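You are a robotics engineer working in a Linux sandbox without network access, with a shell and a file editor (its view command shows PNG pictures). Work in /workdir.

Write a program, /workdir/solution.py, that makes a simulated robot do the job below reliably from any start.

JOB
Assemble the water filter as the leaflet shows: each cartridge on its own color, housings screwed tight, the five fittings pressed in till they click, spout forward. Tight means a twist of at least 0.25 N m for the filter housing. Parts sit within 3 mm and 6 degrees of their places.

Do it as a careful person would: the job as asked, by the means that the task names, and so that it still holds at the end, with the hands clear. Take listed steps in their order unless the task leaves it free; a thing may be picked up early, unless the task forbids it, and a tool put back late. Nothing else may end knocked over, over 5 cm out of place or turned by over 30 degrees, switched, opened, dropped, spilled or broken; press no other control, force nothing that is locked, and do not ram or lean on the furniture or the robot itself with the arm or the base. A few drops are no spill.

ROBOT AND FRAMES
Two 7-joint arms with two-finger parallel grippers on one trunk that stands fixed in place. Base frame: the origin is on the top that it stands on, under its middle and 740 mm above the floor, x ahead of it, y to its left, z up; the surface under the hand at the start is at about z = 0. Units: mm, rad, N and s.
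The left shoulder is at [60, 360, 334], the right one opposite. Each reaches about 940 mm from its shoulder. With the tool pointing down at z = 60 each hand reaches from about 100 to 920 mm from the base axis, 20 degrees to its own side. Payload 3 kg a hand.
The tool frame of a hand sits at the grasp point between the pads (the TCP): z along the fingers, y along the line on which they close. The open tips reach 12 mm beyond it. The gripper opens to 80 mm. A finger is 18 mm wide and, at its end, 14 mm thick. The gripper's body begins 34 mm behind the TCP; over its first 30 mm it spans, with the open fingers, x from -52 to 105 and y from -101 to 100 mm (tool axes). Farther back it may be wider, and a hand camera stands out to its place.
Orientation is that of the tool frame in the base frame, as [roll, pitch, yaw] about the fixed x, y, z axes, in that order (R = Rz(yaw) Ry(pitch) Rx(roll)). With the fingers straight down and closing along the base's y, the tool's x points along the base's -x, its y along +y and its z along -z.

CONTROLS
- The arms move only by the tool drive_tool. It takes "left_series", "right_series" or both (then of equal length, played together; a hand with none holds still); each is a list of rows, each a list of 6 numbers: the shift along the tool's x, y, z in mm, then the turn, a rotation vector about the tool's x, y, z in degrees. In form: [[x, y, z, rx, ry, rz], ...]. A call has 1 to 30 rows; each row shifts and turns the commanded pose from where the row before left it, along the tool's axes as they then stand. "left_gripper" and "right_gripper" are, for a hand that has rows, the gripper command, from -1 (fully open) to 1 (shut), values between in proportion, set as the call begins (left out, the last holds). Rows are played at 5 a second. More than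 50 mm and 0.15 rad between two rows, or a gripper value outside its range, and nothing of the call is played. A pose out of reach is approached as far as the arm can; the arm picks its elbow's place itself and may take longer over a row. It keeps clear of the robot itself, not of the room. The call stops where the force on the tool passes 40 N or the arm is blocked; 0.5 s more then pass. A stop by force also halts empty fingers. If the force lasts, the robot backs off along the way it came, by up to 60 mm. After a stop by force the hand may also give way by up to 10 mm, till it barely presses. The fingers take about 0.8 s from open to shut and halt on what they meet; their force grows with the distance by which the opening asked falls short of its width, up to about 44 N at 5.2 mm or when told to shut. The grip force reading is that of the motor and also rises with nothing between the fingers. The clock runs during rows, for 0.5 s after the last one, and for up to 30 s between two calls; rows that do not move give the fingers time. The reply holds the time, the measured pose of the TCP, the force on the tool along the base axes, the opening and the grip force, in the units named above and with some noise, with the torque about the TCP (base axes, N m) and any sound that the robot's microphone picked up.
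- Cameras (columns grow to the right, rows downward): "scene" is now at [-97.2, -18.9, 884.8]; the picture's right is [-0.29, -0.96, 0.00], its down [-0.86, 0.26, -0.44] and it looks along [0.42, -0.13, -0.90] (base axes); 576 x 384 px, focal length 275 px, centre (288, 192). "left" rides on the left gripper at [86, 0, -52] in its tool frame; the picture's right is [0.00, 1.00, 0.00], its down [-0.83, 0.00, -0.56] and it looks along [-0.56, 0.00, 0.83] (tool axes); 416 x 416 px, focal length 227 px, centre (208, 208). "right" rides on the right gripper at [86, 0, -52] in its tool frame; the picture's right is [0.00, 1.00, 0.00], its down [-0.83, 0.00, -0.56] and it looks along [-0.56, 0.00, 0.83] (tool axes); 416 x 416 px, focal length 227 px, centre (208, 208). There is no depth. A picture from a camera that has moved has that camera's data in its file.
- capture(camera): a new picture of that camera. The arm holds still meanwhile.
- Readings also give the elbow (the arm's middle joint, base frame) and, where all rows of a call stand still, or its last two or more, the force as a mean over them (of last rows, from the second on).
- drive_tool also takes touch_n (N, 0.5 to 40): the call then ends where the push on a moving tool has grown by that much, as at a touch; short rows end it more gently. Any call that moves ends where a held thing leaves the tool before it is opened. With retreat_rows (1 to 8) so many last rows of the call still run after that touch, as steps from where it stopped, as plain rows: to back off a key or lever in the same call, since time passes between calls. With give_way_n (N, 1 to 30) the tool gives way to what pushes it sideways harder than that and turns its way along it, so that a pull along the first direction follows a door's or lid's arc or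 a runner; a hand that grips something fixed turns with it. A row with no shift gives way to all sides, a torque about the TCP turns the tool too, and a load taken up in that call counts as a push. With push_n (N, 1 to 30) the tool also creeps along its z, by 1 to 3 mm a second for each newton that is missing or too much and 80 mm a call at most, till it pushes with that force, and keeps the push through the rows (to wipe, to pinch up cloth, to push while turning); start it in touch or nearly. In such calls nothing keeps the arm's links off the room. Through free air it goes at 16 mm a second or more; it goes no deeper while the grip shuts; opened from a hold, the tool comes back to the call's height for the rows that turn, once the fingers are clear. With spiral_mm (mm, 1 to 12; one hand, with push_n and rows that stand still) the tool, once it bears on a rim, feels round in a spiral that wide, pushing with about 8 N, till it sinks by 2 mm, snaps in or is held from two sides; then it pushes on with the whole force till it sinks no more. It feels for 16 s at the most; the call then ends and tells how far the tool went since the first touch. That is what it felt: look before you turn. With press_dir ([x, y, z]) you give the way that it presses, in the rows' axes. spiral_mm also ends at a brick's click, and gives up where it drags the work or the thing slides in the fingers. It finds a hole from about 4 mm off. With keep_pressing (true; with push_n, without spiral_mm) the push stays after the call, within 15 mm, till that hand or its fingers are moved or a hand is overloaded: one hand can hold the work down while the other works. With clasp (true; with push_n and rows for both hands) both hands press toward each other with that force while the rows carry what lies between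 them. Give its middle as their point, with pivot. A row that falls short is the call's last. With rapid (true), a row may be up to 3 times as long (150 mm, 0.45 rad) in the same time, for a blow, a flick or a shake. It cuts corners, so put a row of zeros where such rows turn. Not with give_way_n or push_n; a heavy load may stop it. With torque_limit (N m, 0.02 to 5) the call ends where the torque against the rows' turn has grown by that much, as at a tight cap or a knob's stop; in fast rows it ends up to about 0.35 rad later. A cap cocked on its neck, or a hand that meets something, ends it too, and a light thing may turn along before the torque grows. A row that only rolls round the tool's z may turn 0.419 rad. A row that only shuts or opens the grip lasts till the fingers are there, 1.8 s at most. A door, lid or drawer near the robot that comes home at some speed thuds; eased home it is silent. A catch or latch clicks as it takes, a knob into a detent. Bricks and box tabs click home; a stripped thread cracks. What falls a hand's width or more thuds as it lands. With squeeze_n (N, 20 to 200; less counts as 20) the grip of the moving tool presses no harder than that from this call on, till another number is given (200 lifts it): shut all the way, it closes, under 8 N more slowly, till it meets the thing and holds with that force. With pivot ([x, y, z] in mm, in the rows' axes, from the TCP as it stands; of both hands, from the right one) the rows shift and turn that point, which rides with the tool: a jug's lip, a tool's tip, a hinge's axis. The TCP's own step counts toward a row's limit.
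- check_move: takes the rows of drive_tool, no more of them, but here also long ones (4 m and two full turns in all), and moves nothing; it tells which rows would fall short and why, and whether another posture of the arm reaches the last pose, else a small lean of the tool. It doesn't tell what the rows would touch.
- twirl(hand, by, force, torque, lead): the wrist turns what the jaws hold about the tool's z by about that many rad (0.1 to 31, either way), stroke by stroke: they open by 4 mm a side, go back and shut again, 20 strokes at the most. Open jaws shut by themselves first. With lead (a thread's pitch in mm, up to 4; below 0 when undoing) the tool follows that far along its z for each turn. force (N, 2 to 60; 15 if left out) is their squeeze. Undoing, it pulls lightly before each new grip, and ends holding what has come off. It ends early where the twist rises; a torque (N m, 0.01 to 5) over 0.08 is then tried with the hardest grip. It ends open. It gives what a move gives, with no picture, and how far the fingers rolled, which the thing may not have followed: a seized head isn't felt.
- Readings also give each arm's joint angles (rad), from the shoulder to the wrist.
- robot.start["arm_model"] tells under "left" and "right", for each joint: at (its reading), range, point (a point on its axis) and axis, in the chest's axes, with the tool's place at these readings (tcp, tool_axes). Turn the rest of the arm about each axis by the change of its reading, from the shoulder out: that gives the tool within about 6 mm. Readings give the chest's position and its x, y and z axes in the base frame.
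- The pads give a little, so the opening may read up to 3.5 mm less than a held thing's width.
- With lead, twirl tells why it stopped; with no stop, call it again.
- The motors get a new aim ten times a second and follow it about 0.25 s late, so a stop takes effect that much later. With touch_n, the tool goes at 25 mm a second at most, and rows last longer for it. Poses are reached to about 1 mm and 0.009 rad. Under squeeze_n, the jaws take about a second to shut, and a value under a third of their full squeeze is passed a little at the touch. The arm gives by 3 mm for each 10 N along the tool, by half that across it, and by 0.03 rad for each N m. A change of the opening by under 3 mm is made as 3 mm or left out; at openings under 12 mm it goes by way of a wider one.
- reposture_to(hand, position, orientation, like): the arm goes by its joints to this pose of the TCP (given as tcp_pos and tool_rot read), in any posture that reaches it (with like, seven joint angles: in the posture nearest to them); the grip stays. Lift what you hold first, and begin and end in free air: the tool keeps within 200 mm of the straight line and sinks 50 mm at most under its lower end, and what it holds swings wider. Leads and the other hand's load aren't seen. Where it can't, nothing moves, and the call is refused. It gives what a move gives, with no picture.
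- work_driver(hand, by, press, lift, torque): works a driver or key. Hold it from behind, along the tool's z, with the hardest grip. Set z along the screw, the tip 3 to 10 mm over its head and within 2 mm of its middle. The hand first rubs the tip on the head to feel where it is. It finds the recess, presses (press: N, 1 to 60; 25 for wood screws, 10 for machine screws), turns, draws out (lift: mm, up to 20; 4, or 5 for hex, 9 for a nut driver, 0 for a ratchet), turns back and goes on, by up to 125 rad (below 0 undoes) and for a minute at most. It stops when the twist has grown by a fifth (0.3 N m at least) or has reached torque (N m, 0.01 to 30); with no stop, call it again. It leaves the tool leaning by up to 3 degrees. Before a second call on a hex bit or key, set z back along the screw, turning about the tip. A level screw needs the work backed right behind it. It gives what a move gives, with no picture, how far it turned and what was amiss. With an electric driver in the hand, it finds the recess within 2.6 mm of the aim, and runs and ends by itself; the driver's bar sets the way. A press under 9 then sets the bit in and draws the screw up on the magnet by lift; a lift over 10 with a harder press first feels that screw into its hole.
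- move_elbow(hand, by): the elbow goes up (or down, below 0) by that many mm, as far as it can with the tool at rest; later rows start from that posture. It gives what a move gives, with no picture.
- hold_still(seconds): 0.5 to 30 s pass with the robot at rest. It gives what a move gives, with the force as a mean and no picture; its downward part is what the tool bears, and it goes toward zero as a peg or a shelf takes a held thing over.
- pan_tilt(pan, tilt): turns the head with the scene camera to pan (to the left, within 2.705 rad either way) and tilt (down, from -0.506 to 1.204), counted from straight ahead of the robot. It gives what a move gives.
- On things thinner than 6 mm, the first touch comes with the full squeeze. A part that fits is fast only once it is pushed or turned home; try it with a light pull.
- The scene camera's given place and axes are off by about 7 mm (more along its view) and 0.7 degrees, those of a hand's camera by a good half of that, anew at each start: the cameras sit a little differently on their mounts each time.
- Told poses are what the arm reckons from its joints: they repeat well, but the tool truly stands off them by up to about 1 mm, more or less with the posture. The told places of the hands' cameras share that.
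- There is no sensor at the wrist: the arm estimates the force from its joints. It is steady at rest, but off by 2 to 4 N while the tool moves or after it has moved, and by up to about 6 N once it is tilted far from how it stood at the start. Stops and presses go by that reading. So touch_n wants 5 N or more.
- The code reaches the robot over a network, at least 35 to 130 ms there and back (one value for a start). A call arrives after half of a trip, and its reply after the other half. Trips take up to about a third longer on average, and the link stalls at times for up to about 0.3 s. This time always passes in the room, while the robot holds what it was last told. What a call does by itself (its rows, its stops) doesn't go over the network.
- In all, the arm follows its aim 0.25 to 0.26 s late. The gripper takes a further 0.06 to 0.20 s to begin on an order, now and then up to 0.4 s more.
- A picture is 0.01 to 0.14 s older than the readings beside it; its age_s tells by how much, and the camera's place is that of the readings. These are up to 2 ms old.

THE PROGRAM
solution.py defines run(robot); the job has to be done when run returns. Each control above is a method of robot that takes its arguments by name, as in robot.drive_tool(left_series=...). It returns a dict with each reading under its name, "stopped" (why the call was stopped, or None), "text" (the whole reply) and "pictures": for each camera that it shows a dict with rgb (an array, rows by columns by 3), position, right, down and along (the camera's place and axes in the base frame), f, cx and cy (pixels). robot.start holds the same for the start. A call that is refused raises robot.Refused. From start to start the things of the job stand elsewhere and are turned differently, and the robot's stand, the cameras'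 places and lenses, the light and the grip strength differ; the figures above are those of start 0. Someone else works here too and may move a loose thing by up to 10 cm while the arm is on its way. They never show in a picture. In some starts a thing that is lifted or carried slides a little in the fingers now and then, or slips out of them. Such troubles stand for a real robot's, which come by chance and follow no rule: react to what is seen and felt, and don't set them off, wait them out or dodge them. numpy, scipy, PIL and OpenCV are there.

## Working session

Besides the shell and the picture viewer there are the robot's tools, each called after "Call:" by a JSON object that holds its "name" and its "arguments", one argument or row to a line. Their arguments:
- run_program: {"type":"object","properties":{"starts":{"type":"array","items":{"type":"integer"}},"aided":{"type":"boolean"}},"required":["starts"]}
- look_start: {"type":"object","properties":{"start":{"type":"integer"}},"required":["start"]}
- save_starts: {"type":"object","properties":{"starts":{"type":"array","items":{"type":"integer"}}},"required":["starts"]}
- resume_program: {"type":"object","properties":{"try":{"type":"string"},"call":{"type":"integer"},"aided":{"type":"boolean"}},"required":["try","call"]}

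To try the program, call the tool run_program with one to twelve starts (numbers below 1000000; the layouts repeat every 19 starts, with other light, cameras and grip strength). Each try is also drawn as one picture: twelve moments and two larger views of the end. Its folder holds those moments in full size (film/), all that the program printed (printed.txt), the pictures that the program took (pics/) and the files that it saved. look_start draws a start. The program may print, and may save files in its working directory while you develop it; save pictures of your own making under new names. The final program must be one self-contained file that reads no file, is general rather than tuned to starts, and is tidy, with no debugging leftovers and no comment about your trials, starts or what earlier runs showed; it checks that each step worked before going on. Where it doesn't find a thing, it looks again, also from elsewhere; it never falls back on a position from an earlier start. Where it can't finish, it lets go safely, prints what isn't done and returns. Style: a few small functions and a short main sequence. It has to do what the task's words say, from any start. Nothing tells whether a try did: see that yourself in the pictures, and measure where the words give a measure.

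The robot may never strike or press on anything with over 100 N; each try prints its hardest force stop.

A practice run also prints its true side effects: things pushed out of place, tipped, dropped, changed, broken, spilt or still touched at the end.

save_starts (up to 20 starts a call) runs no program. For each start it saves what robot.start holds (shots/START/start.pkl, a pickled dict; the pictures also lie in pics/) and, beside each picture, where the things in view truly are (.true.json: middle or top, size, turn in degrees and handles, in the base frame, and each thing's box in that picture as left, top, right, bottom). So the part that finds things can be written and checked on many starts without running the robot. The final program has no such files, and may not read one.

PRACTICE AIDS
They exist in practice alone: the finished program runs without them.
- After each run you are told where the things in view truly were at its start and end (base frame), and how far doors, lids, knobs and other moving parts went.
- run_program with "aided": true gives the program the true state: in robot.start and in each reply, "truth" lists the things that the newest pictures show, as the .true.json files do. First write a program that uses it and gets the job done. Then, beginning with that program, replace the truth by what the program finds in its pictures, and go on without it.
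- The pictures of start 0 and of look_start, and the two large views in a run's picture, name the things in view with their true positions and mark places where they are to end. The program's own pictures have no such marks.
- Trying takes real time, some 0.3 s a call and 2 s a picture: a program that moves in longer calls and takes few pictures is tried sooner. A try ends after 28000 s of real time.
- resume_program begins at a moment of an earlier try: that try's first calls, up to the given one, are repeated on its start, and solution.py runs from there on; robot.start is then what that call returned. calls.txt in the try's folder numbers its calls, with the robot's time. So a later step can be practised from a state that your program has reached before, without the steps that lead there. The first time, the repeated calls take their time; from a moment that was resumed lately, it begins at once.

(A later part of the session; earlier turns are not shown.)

Call:
{"name": "run_program", "arguments": {
  "starts": [57,58,59,60,61,62,63,64,65,66,67,68],
  "aided": true
}}

```text
start 57: the program ran to its end; ended at 2135 s after 1134 calls; force stops 1, the hardest at 40 N; side effects: none; picture: runs/027_start57/film.png
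truly, at the start (base frame, mm): seal ring middle [198.0, 260.0, 21.0], turned -98.0 degrees; sediment cartridge middle [260.0, 186.0, 49.0], turned 95.0 degrees; seal ring middle [186.0, 171.0, 21.0], turned -98.0 degrees; carbon cartridge middle [367.0, -55.0, 39.0], turned -110.0 degrees; seal ring middle [174.0, 82.0, 21.0], turned -98.0 degrees; mineral cartridge middle [316.0, 132.0, 49.0], turned 79.0 degrees; filter housing middle [434.0, -270.0, 29.0], turned 34.0 degrees; filter housing middle [395.0, -455.0, 63.0], turned -90.0 degrees; filter housing middle [429.0, -558.0, 39.0], turned -146.0 degrees; inlet elbow middle [227.0, -452.0, 19.0], turned -91.0 degrees; tap knob middle [311.0, -420.0, 25.0], turned -89.0 degrees; filter spout middle [244.0, -540.0, 74.0], turned -90.0 degrees; water filter leaflet middle [595.0, -150.0, 133.0], turned -90.0 degrees; folded blue t-shirt middle [834.0, -125.0, 31.0], turned 91.0 degrees; gray peg board middle [305.0, -455.0, 13.0], turned -90.0 degrees
truly, at the end (base frame, mm): sediment cartridge middle [285.0, -62.0, 78.0], turned -51.0 degrees; carbon cartridge middle [284.0, -149.0, 78.0], turned 29.0 degrees; mineral cartridge middle [283.0, -235.0, 78.0], turned -88.0 degrees; filter housing middle [283.0, -234.0, 96.0], turned 85.0 degrees; filter housing middle [284.0, -148.0, 96.0], turned 166.0 degrees; filter housing middle [284.0, -62.0, 96.0], turned 148.0 degrees; inlet elbow middle [211.0, -31.0, 62.0], turned -92.0 degrees; pressure gauge middle [210.0, -95.0, 59.0], turned 41.0 degrees; flush stopper middle [209.0, -151.0, 57.0], turned -121.0 degrees; tap knob middle [209.0, -203.0, 57.0], turned -92.0 degrees; filter spout middle [175.0, -355.0, 74.0], turned -152.0 degrees
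END t2135 real 3121 cpu 380 setbacks 1 Not done: filter spout

start 58: the program did not end by itself; ended at 76 s after 47 calls; force stops 0; side effects: none; picture: runs/027_start58/film.png
truly, at the start (base frame, mm): sediment cartridge middle [475.0, 475.0, 49.0], turned 33.0 degrees; carbon cartridge middle [490.0, 173.0, 39.0], turned 129.0 degrees; seal ring middle [251.0, 405.0, 21.0], turned -86.0 degrees; mineral cartridge middle [344.0, 480.0, 49.0], turned 50.0 degrees; filter housing middle [415.0, 35.0, 29.0], turned 164.0 degrees; filter housing middle [518.0, -129.0, 37.0], turned -88.0 degrees; filter housing middle [442.0, -314.0, 33.0], turned -80.0 degrees; inlet elbow middle [220.0, -291.0, 19.0], turned 166.0 degrees; pressure gauge middle [177.0, -41.0, 18.0], turned -128.0 degrees; flush stopper middle [334.0, -324.0, 9.0], turned -133.0 degrees; tap knob middle [404.0, -94.0, 26.0], turned 40.0 degrees; filter spout middle [294.0, -240.0, 74.0], turned -90.0 degrees; gray rib board middle [349.0, 502.0, 9.0], turned -86.0 degrees; water filter leaflet middle [639.0, 161.0, 133.0], turned -89.0 degrees; red t-shirt middle [852.0, -188.0, 22.0], its own corners (two of the hem, then the upper outer ends) [[801.0, -195.0, 5.0], [820.0, -186.0, 2.0], [890.0, -245.0, 1.0], [768.0, -110.0, 1.0]], the middle of its top edge [900.0, -144.0, 2.0], 23% lying open; filter base middle [305.0, 150.0, 32.0], turned -90.0 degrees
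truly, at the end (base frame, mm): sediment cartridge middle [475.0, 475.0, 49.0], turned 33.0 degrees; seal ring middle [245.0, 494.0, 21.0], turned -86.0 degrees; carbon cartridge middle [490.0, 173.0, 39.0], turned 129.0 degrees; seal ring middle [251.0, 405.0, 21.0], turned -86.0 degrees; mineral cartridge middle [344.0, 480.0, 49.0], turned 50.0 degrees; filter housing middle [415.0, 35.0, 29.0], turned 164.0 degrees; filter housing middle [518.0, -129.0, 37.0], turned -88.0 degrees; filter housing middle [442.0, -314.0, 33.0], turned -80.0 degrees; inlet elbow middle [220.0, -291.0, 19.0], turned 166.0 degrees; pressure gauge middle [177.0, -41.0, 18.0], turned -128.0 degrees; flush stopper middle [334.0, -324.0, 9.0], turned -133.0 degrees; tap knob middle [404.0, -94.0, 26.0], turned 40.0 degrees; filter spout middle [294.0, -240.0, 74.0], turned -90.0 degrees; filter base middle [305.0, 150.0, 32.0], turned -90.0 degrees; gray peg board middle [355.0, -155.0, 13.0], turned -90.0 degrees; gray rib board middle [349.0, 502.0, 9.0], turned -86.0 degrees

start 59: the program ran to its end; ended at 1886 s after 938 calls; force stops 0; side effects: none; picture: runs/027_start59/film.png
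truly, at the start (base frame, mm): sediment cartridge middle [350.0, 454.0, 49.0], turned -162.0 degrees; carbon cartridge middle [435.0, 241.0, 39.0], turned 82.0 degrees; seal ring middle [235.0, 396.0, 21.0], turned -82.0 degrees; mineral cartridge middle [306.0, 541.0, 49.0], turned 50.0 degrees; filter housing middle [494.0, -60.0, 38.0], turned -19.0 degrees; filter housing middle [408.0, -95.0, 39.0], turned -178.0 degrees; filter housing middle [462.0, -220.0, 39.0], turned -135.0 degrees; inlet elbow middle [149.0, -72.0, 9.0], turned 148.0 degrees; pressure gauge middle [155.0, -180.0, 18.0], turned -1.0 degrees; flush stopper middle [206.0, -81.0, 20.0], turned 127.0 degrees; tap knob middle [319.0, -293.0, 26.0], turned 42.0 degrees; filter spout middle [299.0, -250.0, 74.0], turned -90.0 degrees; water filter leaflet middle [645.0, 150.0, 133.0], turned -90.0 degrees; red t-shirt middle [852.0, -188.0, 22.0], its own corners (two of the hem, then the upper outer ends) [[801.0, -195.0, 5.0], [820.0, -186.0, 2.0], [890.0, -245.0, 1.0], [768.0, -110.0, 1.0]], the middle of its top edge [900.0, -144.0, 2.0], 23% lying open; gray rib board middle [327.0, 499.0, 9.0], turned -82.0 degrees; filter base middle [305.0, 150.0, 32.0], turned -90.0 degrees
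truly, at the end (base frame, mm): seal ring middle [332.0, 149.0, 41.0], turned -67.0 degrees; sediment cartridge middle [331.0, 236.0, 78.0], turned -119.0 degrees; seal ring middle [333.0, 63.0, 41.0], turned -169.0 degrees; carbon cartridge middle [332.0, 150.0, 78.0], turned 141.0 degrees; seal ring middle [331.0, 235.0, 41.0], turned -73.0 degrees; mineral cartridge middle [332.0, 64.0, 78.0], turned 161.0 degrees; filter housing middle [331.0, 235.0, 96.0], turned -21.0 degrees; filter housing middle [331.0, 149.0, 96.0], turned -124.0 degrees; filter housing middle [332.0, 63.0, 96.0], turned 93.0 degrees; inlet elbow middle [257.0, 265.0, 62.0], turned -90.0 degrees; pressure gauge middle [257.0, 201.0, 59.0], turned 148.0 degrees; flush stopper middle [258.0, 145.0, 57.0], turned 164.0 degrees; tap knob middle [258.0, 93.0, 57.0], turned 12.0 degrees; filter spout middle [235.0, 41.0, 102.0], turned -90.0 degrees
END t1886 real 2853 cpu 311 setbacks 0 The water filter is assembled.

start 60: the program ran to its end; ended at 1734 s after 875 calls; force stops 0; side effects: none; picture: runs/027_start60/film.png
truly, at the start (base frame, mm): sediment cartridge middle [451.0, 472.0, 49.0], turned -171.0 degrees; carbon cartridge middle [488.0, 269.0, 39.0], turned 43.0 degrees; mineral cartridge middle [369.0, 479.0, 49.0], turned 178.0 degrees; filter housing middle [489.0, -49.0, 38.0], turned -80.0 degrees; filter housing middle [534.0, -159.0, 35.0], turned 38.0 degrees; filter housing middle [417.0, -149.0, 39.0], turned 9.0 degrees; inlet elbow middle [181.0, -72.0, 14.0], turned 171.0 degrees; pressure gauge middle [172.0, -17.0, 18.0], turned -58.0 degrees; flush stopper middle [132.0, -227.0, 10.0], turned 120.0 degrees; tap knob middle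 [467.0, -130.0, 25.0], turned -91.0 degrees; filter spout middle [294.0, -240.0, 74.0], turned -90.0 degrees; water filter leaflet middle [645.0, 150.0, 133.0], turned -90.0 degrees; gray rib board middle [338.0, 486.0, 9.0], turned -94.0 degrees; filter base middle [305.0, 150.0, 32.0], turned -90.0 degrees; gray peg board middle [355.0, -155.0, 13.0], turned -90.0 degrees; folded blue t-shirt middle [884.0, 175.0, 31.0], turned 91.0 degrees
truly, at the end (base frame, mm): seal ring middle [334.0, 64.0, 41.0], turned -24.0 degrees; sediment cartridge middle [334.0, 235.0, 78.0], turned 117.0 degrees; seal ring middle [334.0, 149.0, 41.0], turned -169.0 degrees; carbon cartridge middle [333.0, 150.0, 78.0], turned 30.0 degrees; seal ring middle [334.0, 236.0, 41.0], turned -101.0 degrees; mineral cartridge middle [333.0, 64.0, 78.0], turned -28.0 degrees; filter housing middle [334.0, 236.0, 96.0], turned -80.0 degrees; filter housing middle [334.0, 64.0, 96.0], turned 167.0 degrees; filter housing middle [334.0, 150.0, 96.0], turned 158.0 degrees; inlet elbow middle [260.0, 266.0, 62.0], turned -90.0 degrees; pressure gauge middle [260.0, 202.0, 59.0], turned 156.0 degrees; flush stopper middle [260.0, 146.0, 57.0], turned -166.0 degrees; tap knob middle [260.0, 94.0, 57.0], turned -61.0 degrees; filter spout middle [236.0, 41.0, 102.0], turned -88.0 degrees
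END t1734 real 2626 cpu 271 setbacks 0 The water filter is assembled.

start 61: the program ran to its end; ended at 2216 s after 1149 calls; force stops 0; side effects: none; picture: runs/027_start61/film.png
truly, at the start (base frame, mm): seal ring middle [248.0, 437.0, 21.0], turned -91.0 degrees; sediment cartridge middle [490.0, 319.0, 49.0], turned 23.0 degrees; seal ring middle [247.0, 347.0, 21.0], turned -91.0 degrees; carbon cartridge middle [427.0, 152.0, 39.0], turned -134.0 degrees; seal ring middle [246.0, 257.0, 21.0], turned -91.0 degrees; mineral cartridge middle [367.0, 546.0, 18.0], turned -2.0 degrees; filter housing middle [444.0, -3.0, 29.0], turned -9.0 degrees; filter housing middle [415.0, -233.0, 39.0], turned 0.0 degrees; filter housing middle [483.0, -389.0, 38.0], turned -54.0 degrees; inlet elbow middle [152.0, -212.0, 9.0], turned -4.0 degrees; pressure gauge middle [158.0, -167.0, 18.0], turned -127.0 degrees; tap knob middle [371.0, -310.0, 26.0], turned 133.0 degrees; filter spout middle [294.0, -340.0, 74.0], turned -90.0 degrees; water filter leaflet middle [638.0, 44.0, 133.0], turned -90.0 degrees; gray rib board middle [352.0, 346.0, 9.0], turned -91.0 degrees; filter base middle [305.0, 50.0, 32.0], turned -90.0 degrees
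truly, at the end (base frame, mm): seal ring middle [335.0, 50.0, 41.0], turned 152.0 degrees; sediment cartridge middle [334.0, 137.0, 78.0], turned -51.0 degrees; seal ring middle [335.0, -35.0, 41.0], turned 12.0 degrees; carbon cartridge middle [335.0, 52.0, 78.0], turned -119.0 degrees; seal ring middle [334.0, 138.0, 41.0], turned 157.0 degrees; mineral cartridge middle [335.0, -35.0, 78.0], turned 55.0 degrees; filter housing middle [334.0, 51.0, 96.0], turned 171.0 degrees; filter housing middle [334.0, 137.0, 96.0], turned -162.0 degrees; filter housing middle [335.0, -35.0, 96.0], turned -112.0 degrees; inlet elbow middle [260.0, 167.0, 62.0], turned -90.0 degrees; pressure gauge middle [260.0, 103.0, 59.0], turned 65.0 degrees; flush stopper middle [260.0, 47.0, 57.0], turned -135.0 degrees; tap knob middle [261.0, -5.0, 57.0], turned -90.0 degrees; filter spout middle [237.0, -57.0, 102.0], turned -90.0 degrees
END t2216 real 3138 cpu 372 setbacks 2 The water filter is assembled.

start 62: the program ran to its end; ended at 1817 s after 887 calls; force stops 0; side effects: none; picture: runs/027_start62/film.png
truly, at the start (base frame, mm): sediment cartridge middle [390.0, 460.0, 49.0], turned 41.0 degrees; carbon cartridge middle [380.0, 335.0, 49.0], turned 140.0 degrees; seal ring middle [219.0, 361.0, 21.0], turned -87.0 degrees; mineral cartridge middle [349.0, 581.0, 49.0], turned -20.0 degrees; filter housing middle [435.0, 173.0, 29.0], turned -173.0 degrees; filter housing middle [489.0, -171.0, 39.0], turned -159.0 degrees; filter housing middle [516.0, -273.0, 38.0], turned -67.0 degrees; inlet elbow middle [177.0, -126.0, 11.0], turned -109.0 degrees; pressure gauge middle [277.0, -293.0, 28.0], turned 64.0 degrees; flush stopper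 middle [218.0, -292.0, 20.0], turned -31.0 degrees; tap knob middle [410.0, -143.0, 26.0], turned -124.0 degrees; filter spout middle [296.0, -242.0, 74.0], turned -87.0 degrees; gray rib board middle [320.0, 456.0, 9.0], turned -87.0 degrees; water filter leaflet middle [611.0, 224.0, 133.0], turned -91.0 degrees; filter base middle [305.0, 150.0, 32.0], turned -90.0 degrees; gray peg board middle [353.0, -154.0, 13.0], turned -87.0 degrees
truly, at the end (base frame, mm): seal ring middle [333.0, 61.0, 41.0], turned 128.0 degrees; sediment cartridge middle [337.0, 232.0, 78.0], turned -30.0 degrees; seal ring middle [334.0, 147.0, 41.0], turned 82.0 degrees; carbon cartridge middle [335.0, 146.0, 78.0], turned -3.0 degrees; seal ring middle [337.0, 233.0, 41.0], turned -117.0 degrees; mineral cartridge middle [334.0, 61.0, 78.0], turned 38.0 degrees; filter housing middle [337.0, 232.0, 96.0], turned -63.0 degrees; filter housing middle [333.0, 60.0, 96.0], turned 19.0 degrees; filter housing middle [335.0, 146.0, 96.0], turned 143.0 degrees; inlet elbow middle [264.0, 264.0, 62.0], turned -91.0 degrees; pressure gauge middle [262.0, 200.0, 59.0], turned -42.0 degrees; flush stopper middle [261.0, 144.0, 57.0], turned 169.0 degrees; tap knob middle [260.0, 92.0, 57.0], turned 68.0 degrees; filter spout middle [235.0, 40.0, 102.0], turned -91.0 degrees
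END t1817 real 2730 cpu 274 setbacks 0 The water filter is assembled.

start 63: the program ran to its end; ended at 2065 s after 1061 calls; force stops 0; side effects: none; picture: runs/027_start63/film.png
truly, at the start (base frame, mm): sediment cartridge middle [465.0, 395.0, 49.0], turned 41.0 degrees; carbon cartridge middle [492.0, 307.0, 49.0], turned -170.0 degrees; seal ring middle [239.0, 356.0, 21.0], turned -91.0 degrees; mineral cartridge middle [328.0, 635.0, 18.0], turned 180.0 degrees; filter housing middle [441.0, 23.0, 29.0], turned -160.0 degrees; filter housing middle [516.0, -180.0, 39.0], turned -178.0 degrees; filter housing middle [503.0, -55.0, 38.0], turned 69.0 degrees; inlet elbow middle [203.0, -218.0, 19.0], turned 152.0 degrees; pressure gauge middle [220.0, -321.0, 19.0], turned 178.0 degrees; flush stopper middle [152.0, -192.0, 10.0], turned 54.0 degrees; tap knob middle [361.0, -170.0, 25.0], turned -90.0 degrees; filter spout middle [294.0, -240.0, 74.0], turned -90.0 degrees; water filter leaflet middle [645.0, 150.0, 133.0], turned -90.0 degrees; gray rib board middle [345.0, 445.0, 9.0], turned -91.0 degrees; red t-shirt middle [852.0, -188.0, 22.0], its own corners (two of the hem, then the upper outer ends) [[801.0, -195.0, 5.0], [820.0, -186.0, 2.0], [890.0, -245.0, 1.0], [768.0, -110.0, 1.0]], the middle of its top edge [900.0, -144.0, 2.0], 23% lying open; filter base middle [305.0, 150.0, 32.0], turned -90.0 degrees
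truly, at the end (base frame, mm): seal ring middle [336.0, 61.0, 41.0], turned -91.0 degrees; sediment cartridge middle [336.0, 235.0, 78.0], turned 87.0 degrees; seal ring middle [335.0, 148.0, 42.0], turned 137.0 degrees; carbon cartridge middle [335.0, 148.0, 78.0], turned -141.0 degrees; seal ring middle [335.0, 234.0, 41.0], turned -168.0 degrees; mineral cartridge middle [335.0, 62.0, 78.0], turned -99.0 degrees; filter housing middle [336.0, 234.0, 96.0], turned -64.0 degrees; filter housing middle [335.0, 62.0, 96.0], turned 76.0 degrees; filter housing middle [335.0, 148.0, 97.0], turned -111.0 degrees; inlet elbow middle [262.0, 265.0, 62.0], turned -88.0 degrees; pressure gauge middle [262.0, 201.0, 59.0], turned -79.0 degrees; flush stopper middle [261.0, 145.0, 57.0], turned -108.0 degrees; tap knob middle [261.0, 93.0, 57.0], turned -59.0 degrees; filter spout middle [237.0, 39.0, 102.0], turned -85.0 degrees
END t2065 real 3029 cpu 349 setbacks 1 The water filter is assembled.

start 64: the program ran to its end; ended at 2023 s after 978 calls; force stops 0; side effects: none; picture: runs/027_start64/film.png
truly, at the start (base frame, mm): seal ring middle [242.0, 558.0, 21.0], turned -91.0 degrees; sediment cartridge middle [419.0, 483.0, 49.0], turned 28.0 degrees; carbon cartridge middle [471.0, 232.0, 39.0], turned -67.0 degrees; seal ring middle [238.0, 378.0, 21.0], turned -91.0 degrees; mineral cartridge middle [332.0, 473.0, 49.0], turned 78.0 degrees; filter housing middle [422.0, 50.0, 29.0], turned 117.0 degrees; filter housing middle [491.0, -216.0, 39.0], turned -36.0 degrees; filter housing middle [371.0, -186.0, 39.0], turned -6.0 degrees; inlet elbow middle [155.0, -216.0, 9.0], turned -56.0 degrees; pressure gauge middle [282.0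, -292.0, 28.0], turned -171.0 degrees; flush stopper middle [165.0, -147.0, 16.0], turned 146.0 degrees; tap knob middle [381.0, -95.0, 26.0], turned -152.0 degrees; filter spout middle [294.0, -240.0, 74.0], turned -90.0 degrees; water filter leaflet middle [641.0, 175.0, 133.0], turned -91.0 degrees; gray peg board middle [355.0, -155.0, 13.0], turned -90.0 degrees; gray rib board middle [345.0, 466.0, 9.0], turned -91.0 degrees
truly, at the end (base frame, mm): seal ring middle [336.0, 63.0, 41.0], turned 49.0 degrees; sediment cartridge middle [336.0, 234.0, 78.0], turned -11.0 degrees; seal ring middle [335.0, 148.0, 41.0], turned -167.0 degrees; carbon cartridge middle [335.0, 149.0, 78.0], turned 163.0 degrees; seal ring middle [335.0, 235.0, 41.0], turned -166.0 degrees; mineral cartridge middle [335.0, 63.0, 78.0], turned -160.0 degrees; filter housing middle [335.0, 148.0, 96.0], turned -109.0 degrees; filter housing middle [335.0, 62.0, 96.0], turned 126.0 degrees; filter housing middle [336.0, 234.0, 96.0], turned -80.0 degrees; inlet elbow middle [261.0, 264.0, 62.0], turned -87.0 degrees; pressure gauge middle [261.0, 200.0, 59.0], turned 67.0 degrees; flush stopper middle [261.0, 144.0, 57.0], turned -70.0 degrees; tap knob middle [261.0, 92.0, 57.0], turned 7.0 degrees; filter spout middle [237.0, 40.0, 102.0], turned -89.0 degrees
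solution.py:1776: RuntimeWarning: invalid value encountered in arccos
  print('#%d t%.0f MOVE %s: %s tilt %.0f w%.0f/%.0f cost %.1f,%.1f,%.1f rise %.0f,%.0f -> %s %s lean %.0f'%(SPY[0].n,SPY[0].t,o.name,a.arm.side,np.arccos(-G[2,2])/DEG*np.sign(G[2,0]+1e-6),
END t2023 real 2985 cpu 355 setbacks 2 The water filter is assembled.

start 65: the program ran to its end; ended at 1570 s after 793 calls; force stops 0; side effects: none; picture: runs/027_start65/film.png
truly, at the start (base frame, mm): sediment cartridge middle [404.0, 490.0, 49.0], turned -102.0 degrees; carbon cartridge middle [411.0, 150.0, 39.0], turned 96.0 degrees; seal ring middle [222.0, 357.0, 21.0], turned -84.0 degrees; mineral cartridge middle [426.0, 556.0, 49.0], turned -22.0 degrees; filter housing middle [490.0, 109.0, 29.0], turned 119.0 degrees; filter housing middle [425.0, -159.0, 39.0], turned 32.0 degrees; filter housing middle [471.0, -271.0, 39.0], turned -75.0 degrees; inlet elbow middle [135.0, -92.0, 9.0], turned 15.0 degrees; pressure gauge middle [197.0, -166.0, 28.0], turned 165.0 degrees; flush stopper middle [178.0, 18.0, 10.0], turned -155.0 degrees; tap knob middle [352.0, -130.0, 26.0], turned -147.0 degrees; filter spout middle [297.0, -236.0, 74.0], turned -91.0 degrees; water filter leaflet middle [645.0, 150.0, 133.0], turned -90.0 degrees; gray rib board middle [317.0, 458.0, 9.0], turned -84.0 degrees; gray peg board middle [359.0, -152.0, 13.0], turned -91.0 degrees; filter base middle [305.0, 150.0, 32.0], turned -90.0 degrees
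truly, at the end (base frame, mm): seal ring middle [334.0, 64.0, 41.0], turned 176.0 degrees; sediment cartridge middle [334.0, 235.0, 78.0], turned -111.0 degrees; seal ring middle [334.0, 150.0, 41.0], turned 86.0 degrees; carbon cartridge middle [334.0, 150.0, 78.0], turned 40.0 degrees; seal ring middle [334.0, 237.0, 41.0], turned -118.0 degrees; mineral cartridge middle [334.0, 63.0, 78.0], turned -107.0 degrees; filter housing middle [334.0, 236.0, 96.0], turned 32.0 degrees; filter housing middle [334.0, 150.0, 96.0], turned 25.0 degrees; filter housing middle [334.0, 64.0, 96.0], turned -97.0 degrees; inlet elbow middle [260.0, 266.0, 62.0], turned -92.0 degrees; pressure gauge middle [260.0, 202.0, 59.0], turned -83.0 degrees; flush stopper middle [260.0, 146.0, 57.0], turned -174.0 degrees; tap knob middle [260.0, 94.0, 57.0], turned 33.0 degrees; filter spout middle [236.0, 41.0, 102.0], turned -89.0 degrees
END t1570 real 2393 cpu 239 setbacks 0 The water filter is assembled.

start 66: the program ran to its end; ended at 745 s after 374 calls; force stops 0; side effects: none; picture: runs/027_start66/film.png
truly, at the start (base frame, mm): sediment cartridge middle [415.0, 504.0, 49.0], turned 43.0 degrees; carbon cartridge middle [474.0, 260.0, 39.0], turned -30.0 degrees; seal ring middle [205.0, 375.0, 21.0], turned -90.0 degrees; mineral cartridge middle [329.0, 516.0, 49.0], turned -139.0 degrees; filter housing middle [416.0, 99.0, 29.0], turned 91.0 degrees; filter housing middle [397.0, -153.0, 39.0], turned -125.0 degrees; filter housing middle [503.0, -261.0, 38.0], turned 134.0 degrees; inlet elbow middle [179.0, -238.0, 13.0], turned 110.0 degrees; pressure gauge middle [299.0, -312.0, 13.0], turned -6.0 degrees; flush stopper middle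 [169.0, -118.0, 10.0], turned 115.0 degrees; tap knob middle [356.0, -293.0, 26.0], turned -23.0 degrees; filter spout middle [294.0, -240.0, 74.0], turned -90.0 degrees; water filter leaflet middle [637.0, 121.0, 133.0], turned -91.0 degrees; red t-shirt middle [852.0, -188.0, 22.0], its own corners (two of the hem, then the upper outer ends) [[801.0, -195.0, 5.0], [820.0, -186.0, 2.0], [890.0, -245.0, 1.0], [768.0, -110.0, 1.0]], the middle of its top edge [900.0, -144.0, 2.0], 23% lying open; gray rib board middle [310.0, 465.0, 9.0], turned -90.0 degrees; gray peg board middle [355.0, -155.0, 13.0], turned -90.0 degrees
truly, at the end (base frame, mm): seal ring middle [334.0, 150.0, 42.0], turned 124.0 degrees; sediment cartridge middle [415.0, 504.0, 49.0], turned 43.0 degrees; seal ring middle [340.0, 63.0, 52.0], turned -68.0 degrees; carbon cartridge middle [474.0, 260.0, 39.0], turned -30.0 degrees; seal ring middle [335.0, 235.0, 42.0], turned 166.0 degrees; mineral cartridge middle [329.0, 516.0, 49.0], turned -139.0 degrees; filter housing middle [416.0, 99.0, 29.0], turned 91.0 degrees; filter housing middle [397.0, -153.0, 39.0], turned -125.0 degrees; filter housing middle [503.0, -261.0, 38.0], turned 134.0 degrees; inlet elbow middle [179.0, -238.0, 13.0], turned 110.0 degrees; pressure gauge middle [299.0, -312.0, 13.0], turned -6.0 degrees; flush stopper middle [169.0, -118.0, 10.0], turned 115.0 degrees; tap knob middle [356.0, -293.0, 26.0], turned -23.0 degrees; filter spout middle [294.0, -240.0, 74.0], turned -90.0 degrees
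END t745 real 1135 cpu 197 setbacks 7 Not done: seal ring, sediment cartridge, carbon cartridge, mineral cartridge, filter housing, filter housing, filter housing, inlet elbow, pressure gauge, flush stopper, tap knob, filter spout

start 67: the program ran to its end; ended at 1963 s after 1005 calls; force stops 0; side effects: none; picture: runs/027_start67/film.png
truly, at the start (base frame, mm): sediment cartridge middle [464.0, 478.0, 49.0], turned 161.0 degrees; carbon cartridge middle [476.0, 233.0, 39.0], turned -179.0 degrees; seal ring middle [227.0, 385.0, 21.0], turned -81.0 degrees; mineral cartridge middle [352.0, 525.0, 49.0], turned 168.0 degrees; filter housing middle [506.0, 49.0, 29.0], turned -86.0 degrees; filter housing middle [430.0, -183.0, 39.0], turned -33.0 degrees; filter housing middle [479.0, -279.0, 38.0], turned 38.0 degrees; inlet elbow middle [161.0, -162.0, 9.0], turned -63.0 degrees; pressure gauge middle [260.0, -304.0, 18.0], turned 66.0 degrees; flush stopper middle [157.0, -234.0, 9.0], turned 177.0 degrees; tap knob middle [325.0, -279.0, 26.0], turned 86.0 degrees; filter spout middle [294.0, -240.0, 74.0], turned -90.0 degrees; water filter leaflet middle [645.0, 150.0, 133.0], turned -90.0 degrees; gray peg board middle [355.0, -155.0, 13.0], turned -90.0 degrees; gray rib board middle [317.0, 490.0, 9.0], turned -81.0 degrees; filter base middle [305.0, 150.0, 32.0], turned -90.0 degrees
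truly, at the end (base frame, mm): sediment cartridge middle [334.0, 237.0, 78.0], turned -42.0 degrees; carbon cartridge middle [334.0, 151.0, 78.0], turned 14.0 degrees; seal ring middle [335.0, 237.0, 41.0], turned -67.0 degrees; mineral cartridge middle [333.0, 65.0, 78.0], turned 62.0 degrees; filter housing middle [333.0, 65.0, 96.0], turned -78.0 degrees; filter housing middle [334.0, 237.0, 96.0], turned -22.0 degrees; filter housing middle [334.0, 151.0, 96.0], turned -38.0 degrees; inlet elbow middle [260.0, 268.0, 62.0], turned -91.0 degrees; pressure gauge middle [260.0, 204.0, 59.0], turned -13.0 degrees; flush stopper middle [260.0, 148.0, 57.0], turned -56.0 degrees; tap knob middle [259.0, 96.0, 57.0], turned 56.0 degrees; filter spout middle [236.0, 37.0, 102.0], turned -73.0 degrees
END t1963 real 2935 cpu 319 setbacks 7 Not done: filter spout

start 68: the program ran to its end; ended at 1861 s after 908 calls; force stops 0; side effects: none; picture: runs/027_start68/film.png
truly, at the start (base frame, mm): seal ring middle [254.0, 354.0, 21.0], turned -91.0 degrees; sediment cartridge middle [397.0, 236.0, 49.0], turned 87.0 degrees; seal ring middle [253.0, 264.0, 21.0], turned -91.0 degrees; carbon cartridge middle [432.0, -109.0, 39.0], turned -1.0 degrees; seal ring middle [251.0, 174.0, 21.0], turned -91.0 degrees; mineral cartridge middle [324.0, 390.0, 49.0], turned -147.0 degrees; filter housing middle [377.0, -245.0, 63.0], turned -164.0 degrees; filter housing middle [399.0, -327.0, 39.0], turned 171.0 degrees; filter housing middle [432.0, -416.0, 39.0], turned 120.0 degrees; inlet elbow middle [152.0, -215.0, 9.0], turned -66.0 degrees; pressure gauge middle [225.0, -244.0, 28.0], turned 149.0 degrees; tap knob middle [516.0,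 -413.0, 26.0], turned 126.0 degrees; filter spout middle [299.0, -422.0, 74.0], turned -90.0 degrees; water filter leaflet middle [645.0, -50.0, 133.0], turned -90.0 degrees; gray peg board middle [361.0, -338.0, 13.0], turned -90.0 degrees; filter base middle [305.0, -50.0, 32.0], turned -90.0 degrees
truly, at the end (base frame, mm): seal ring middle [334.0, -136.0, 41.0], turned 20.0 degrees; sediment cartridge middle [336.0, 36.0, 78.0], turned 137.0 degrees; seal ring middle [334.0, -50.0, 41.0], turned 36.0 degrees; carbon cartridge middle [335.0, -50.0, 78.0], turned 42.0 degrees; seal ring middle [336.0, 36.0, 41.0], turned 153.0 degrees; mineral cartridge middle [334.0, -136.0, 78.0], turned -53.0 degrees; filter housing middle [335.0, -50.0, 96.0], turned -1.0 degrees; filter housing middle [334.0, -136.0, 96.0], turned 127.0 degrees; filter housing middle [336.0, 36.0, 96.0], turned 155.0 degrees; inlet elbow middle [262.0, 67.0, 62.0], turned -90.0 degrees; pressure gauge middle [262.0, 3.0, 59.0], turned 32.0 degrees; flush stopper middle [261.0, -53.0, 57.0], turned -157.0 degrees; tap knob middle [261.0, -105.0, 57.0], turned 135.0 degrees; filter spout middle [237.0, -157.0, 102.0], turned -91.0 degrees
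END t1861 real 2865 cpu 336 setbacks 3 The water filter is assembled.
```

```bash
cd /workdir; ls runs/027_start58 | head -30; echo; cat runs/027_start58/printed.txt | tail; tail -20 runs/027_start58/out.txt | cut -c1-220; tail -5 runs/027_start58/calls.txt | cut -c1-300; echo ======57; grep -n "spout" runs/027_start57/out.txt | cut -c1-200 | head -60
```

```text
b0017.pkl
calls.txt
film
film.png
out.txt
pics
printed.txt
solution.py
v0004.jpg
v0006.jpg
v0008.jpg
v0013.jpg
v0015.jpg
v0017.jpg

 #17 survey filter base 0.51 [301. 151.  32.] lean 0 
 #47 survey leaflet 0.43 [637. 162. 132.] lean 0 
 #47 survey rib board 0.54 [348. 503.   9.] lean 0 
 #47 survey peg board 0.37 [ 355. -154.   13.] lean 0 
 #47 survey filter housing 0.57 [ 518. -127.   38.] lean 90 
 #47 survey filter housing 0.63 [415.  36.  28.] lean 90 
 #47 survey filter housing 0.61 [ 441. -313.   34.] lean 100 
 #47 survey sediment cartridge 0.35 [475. 476.  49.] lean 0 
 #47 survey carbon cartridge 0.69 [489. 174.  39.] lean 0 
 #47 survey mineral cartridge 0.65 [343. 481.  49.] lean 0 
 #47 survey seal ring 0.78 [250. 405.  20.] lean 0 
 #47 survey seal ring 0.78 [244. 495.  20.] lean 0 
 #47 survey seal ring 0.76 [237. 585.  20.] lean 0 
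 #47 survey pressure gauge 0.68 [177. -40.  17.] lean 0 
43 67.1 s capture
44 70.2 s reposture_to
45 73.0 s reposture_to
46 75.8 s reposture_to
47 75.9 s capture
======57
18: #44 survey filter spout 0.47 [ 244. -539.   75.] lean 1 
114: #500 see filter spout 0.63 at [ 244. -540.   74.] lean 2 hd 0 err [-0.2  0.4  0.1] tilt 2 yaw 0 
115:#500 t1051 MOVE filter spout: right tilt 75 w9/10 cost 1.3,0.0,1.2 rise 68,68 -> peg board [ 189. -380.   14.] lean 0
116: #505 refit filter spout 0.55>0.59 by [0.7 0.3 0. ] 0.0deg; at [ 245. -539.   74.] lean 2 hd 0 err [0.5 0.7 0.1] tilt 2 yaw 0
190: #956 see filter spout 0.61 at [ 175. -358.   73.] lean 1 hd -62 err [ 0.7 -1.9 -1.2] tilt 3 yaw -61 
191:filter spout: no way of gripping it was found
194: #973 survey filter spout 0.50 [ 175. -356.   75.] lean 2 
195: #988 see filter spout 0.65 at [ 174. -357.   74.] lean 2 hd -62 err [-0.7 -2.  -0.4] tilt 3 yaw -62 
196:filter spout: no way of gripping it was found
199: #1004 survey filter spout 0.55 [ 174. -356.   74.] lean 2 
200: #1020 see filter spout 0.64 at [ 174. -357.   74.] lean 2 hd -62 err [-0.9 -1.9 -0.5] tilt 3 yaw -62 
201:filter spout: no way of gripping it was found
204: #1037 survey filter spout 0.54 [ 175. -356.   74.] lean 2 
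205: #1051 see filter spout 0.66 at [ 174. -357.   73.] lean 3 hd -62 err [-1.2 -1.5 -0.8] tilt 3 yaw -62 
206:filter spout: no way of gripping it was found
209: #1067 survey filter spout 0.51 [ 175. -356.   74.] lean 1 
210: #1083 see filter spout 0.65 at [ 174. -357.   74.] lean 3 hd -62 err [-0.9 -1.7 -0.4] tilt 3 yaw -62 
211:filter spout: no way of gripping it was found
214: #1099 survey filter spout 0.54 [ 174. -356.   74.] lean 2 
215: #1115 see filter spout 0.67 at [ 174. -357.   72.] lean 3 hd -61 err [-1.2 -1.8 -1.5] tilt 3 yaw -62 
216:filter spout: no way of gripping it was found
219: #1131 survey filter spout 0.51 [ 175. -355.   74.] lean 2 
222:Not done: filter spout
```

```bash
cd /workdir && echo ======66; sed -n '18,200p' runs/027_start66/out.txt | grep -v survey | cut -c1-200
```

```text
======66
 #56 see seal ring 0.81 at [204. 376.  20.] lean 0 err [-0.7  0.9 -0.5] tilt 0 
#56 t115 MOVE seal ring: right tilt 35 w5/7 cost 2.2,0.5,2.9 rise 56,56 -> filter base [335. 237.  57.] lean 0
 #61 refit seal ring 0.82>0.87 by [-0.4  0.4  0. ] 0.0deg; at [204. 376.  20.] lean 0 err [-1.1  1.3 -0.5] tilt 0
  #64 t135 drive r [216.3 400.2  33. ] F [0. 0. 1.] op 12.4 stopped in row 8: touch
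 #71 refit filter base 0.54>0.58 by [0.  0.2 0. ] 0.5deg; at [305. 151.  32.] lean 0 hd 0 err [-0.3  0.8 -0.5] tilt 0 yaw 0
  #74 lowered -0.5 [-0.1  1.2]
 #82 refit filter base 0.39>0.50 by [-1.4  0.1  0. ] 0.1deg; at [303. 151.  32.] lean 0 hd 0 err [-1.8  0.7 -0.5] tilt 0 yaw 0
 #82 see seal ring 0.45 at [334. 236.  41.] lean 0 err [-1.2  1.2 -1.2] tilt 0 
 #93 see seal ring 0.79 at [204. 555.  20.] lean 0 err [-0.6  0.2 -0.5] tilt 0 
#93 t180 MOVE seal ring: left tilt 0 w5/7 cost 0.0,1.3,4.3 rise 56,56 -> filter base [335. 151.  57.] lean 0
 #101 refit seal ring 0.86>0.89 by [ 0.4 -0.4  0. ] 0.0deg; at [205. 555.  20.] lean 0 err [-0.3 -0.1 -0.5] tilt 0
  #104 t203 drive l [192.2 578.4  30.2] F [-1. -1.  3.] op 11.6 stopped in row 8: touch
 #121 refit filter base 0.60>0.66 by [ 0.2 -0.5  0. ] 0.1deg; at [305. 150.  32.] lean 0 hd 0 err [-0.2  0.1 -0.5] tilt 0 yaw 0
  #124 lowered -0.0 [1.3 0.5]
 #135 refit filter base 0.52>0.54 by [ 0.1 -0.5  0. ] 0.2deg; at [305. 150.  32.] lean 0 hd 0 err [-0.3  0.1 -0.5] tilt 0 yaw 0
 #135 see seal ring 0.60 at [334. 150.  42.] lean 0 err [ 0.1  0.2 -0.3] tilt 0 
 #143 see seal ring 0.85 at [204. 465.  20.] lean 0 err [-0.9 -0.1 -0.5] tilt 0 
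#143 t268 MOVE seal ring: left tilt 15 w5/7 cost 2.0,1.7,1.9 rise 56,56 -> filter base [335.  65.  57.] lean 0
 #150 refit seal ring 0.87>0.90 by [ 0.6 -0.3  0. ] 0.0deg; at [205. 465.  20.] lean 0 err [-0.3 -0.4 -0.5] tilt 0
  #153 t291 drive l [217.5 488.7  32.2] F [ 1. -0.  2.] op 12.0 stopped in row 8: touch
 #165 refit filter base 0.68>0.69 by [ 0.1 -0.2  0. ] 0.2deg; at [305. 150.  32.] lean 0 hd 0 err [-0.3  0.5 -0.5] tilt 0 yaw 0
  #168 lowered 1.7 [ 0.6 -0.2]
 #175 refit filter base 0.47>0.48 by [-0.3  0.2  0. ] 0.2deg; at [304. 151.  32.] lean 0 hd 0 err [-0.7  0.8 -0.5] tilt 0 yaw 0
 #175 see seal ring 0.75 at [340.  63.  52.] lean 22 err [ 0.3 -0.1  0.5] tilt 22 
#175 t329 MOVE seal ring: right tilt 15 w5/7 cost 2.0,2.6,1.9 rise 68,56 -> filter base [335.  65.  57.] lean 0
 #183 refit seal ring 0.66>0.84 by [-1.3  0.5  0. ] 0.0deg; at [339.  63.  52.] lean 22 err [-1.   0.5  0.5] tilt 22
  #186 t353 drive r [368.7  70.1  64.7] F [3. 1. 1.] op 12.4 stopped in row 4: touch
  #186 SETBACK the hand met something on its way down
seal ring: the hand met something on its way down
 #211 refit filter base 0.61>0.63 by [-0.   0.4  0. ] 0.2deg; at [304. 151.  32.] lean 0 hd 0 err [-0.6  1.1 -0.5] tilt 0 yaw 0
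 #211 see seal ring 0.79 at [340.  63.  53.] lean 23 err [0.4 0.1 0.8] tilt 22 
#211 t404 MOVE seal ring: right tilt 15 w5/7 cost 2.0,2.6,1.9 rise 68,56 -> filter base [334.  65.  57.] lean 0
 #220 refit seal ring 0.66>0.87 by [-1.3  0.4  0. ] 0.0deg; at [339.  63.  53.] lean 23 err [-1.   0.5  0.8] tilt 22
  #223 t429 drive r [366.9  75.5  64.8] F [ 1.  2. -1.] op 12.4 stopped in row 4: touch
  #223 SETBACK the hand met something on its way down
seal ring: the hand met something on its way down
 #249 refit filter base 0.63>0.63 by [-0.   0.5  0. ] 0.2deg; at [304. 151.  32.] lean 0 hd 0 err [-0.7  1.  -0.5] tilt 0 yaw 0
 #249 see seal ring 0.78 at [340.  63.  53.] lean 22 err [0.3 0.1 0.7] tilt 22 
#249 t482 MOVE seal ring: left tilt 15 w5/7 cost 2.0,2.7,1.9 rise 68,56 -> filter base [334.  65.  57.] lean 0
 #254 refit seal ring 0.92>0.93 by [0.1 0.4 0. ] 0.0deg; at [340.  63.  53.] lean 22 err [0.4 0.5 0.7] tilt 22
  #257 t497 drive l [356.7  38.6  64.8] F [-0. -0.  0.] op 12.0 stopped in row 4: touch
  #257 SETBACK the hand met something on its way down
seal ring: the hand met something on its way down
 #281 refit filter base 0.39>0.43 by [-1.   1.1  0. ] 0.2deg; at [303. 152.  32.] lean 0 hd 0 err [-1.7  1.7 -0.5] tilt 0 yaw 0
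 #281 see seal ring 0.74 at [339.  63.  53.] lean 22 err [-1.   0.5  0.6] tilt 22 
#281 t547 MOVE seal ring: left tilt 15 w5/5 cost 4.0,2.4,1.6 rise 68,56 -> filter base [334.  65.  57.] lean 0
 #288 refit seal ring 0.74>0.89 by [ 0.7 -0.6  0. ] 0.0deg; at [340.  63.  53.] lean 22 err [-0.2 -0.1  0.6] tilt 22
  #291 t569 drive l [353.1  86.4  70.2] F [-0.  0.  2.] op 9.6 stopped in row 4: touch
  #291 SETBACK the hand met something on its way down
seal ring: the hand met something on its way down
 #313 refit filter base 0.47>0.50 by [-0.5  0.6  0. ] 0.2deg; at [304. 152.  32.] lean 0 hd 0 err [-1.3  1.7 -0.5] tilt 0 yaw 0
 #313 see seal ring 0.77 at [339.  63.  53.] lean 22 err [-0.5  0.5  0.6] tilt 22 
#313 t614 MOVE seal ring: left tilt 15 w5/5 cost 4.0,2.4,1.6 rise 68,56 -> filter base [334.  65.  57.] lean 0
 #320 refit seal ring 0.74>0.91 by [ 0.5 -0.7  0. ] 0.0deg; at [340.  63.  53.] lean 22 err [-0.  -0.2  0.6] tilt 22
  #323 t638 drive l [338.1  34.9  70.2] F [-0. -2. -1.] op 9.6 stopped in row 5: touch
  #323 SETBACK the hand met something on its way down
seal ring: the hand met something on its way down
 #346 refit filter base 0.39>0.45 by [-0.9  1.1  0. ] 0.2deg; at [303. 152.  32.] lean 0 hd 0 err [-1.6  1.9 -0.5] tilt 0 yaw 0
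 #346 see seal ring 0.73 at [339.  64.  52.] lean 22 err [-1.1  0.8  0.4] tilt 22 
#346 t685 MOVE seal ring: right tilt 35 w5/7 cost 2.2,2.6,2.6 rise 68,56 -> filter base [334.  65.  57.] lean 0
 #350 refit seal ring 0.89>0.90 by [-0.   0.1  0. ] 0.0deg; at [339.  64.  52.] lean 22 err [-1.1  0.9  0.4] tilt 22
  #353 t700 drive r [333.9  36.7  68.6] F [2. 0. 1.] op 12.4 stopped in row 7: touch
  #353 SETBACK the hand met something on its way down
seal ring: the hand met something on its way down
  #371 SETBACK a step of the leaflet could not be finished
Stopped: a step of the leaflet could not be finished
Not done: seal ring, sediment cartridge, carbon cartridge, mineral cartridge, filter housing, filter housing, filter housing, inlet elbow, pressure gauge, flush stopper, tap knob, filter spout
END t745 real 1135 cpu 197
```

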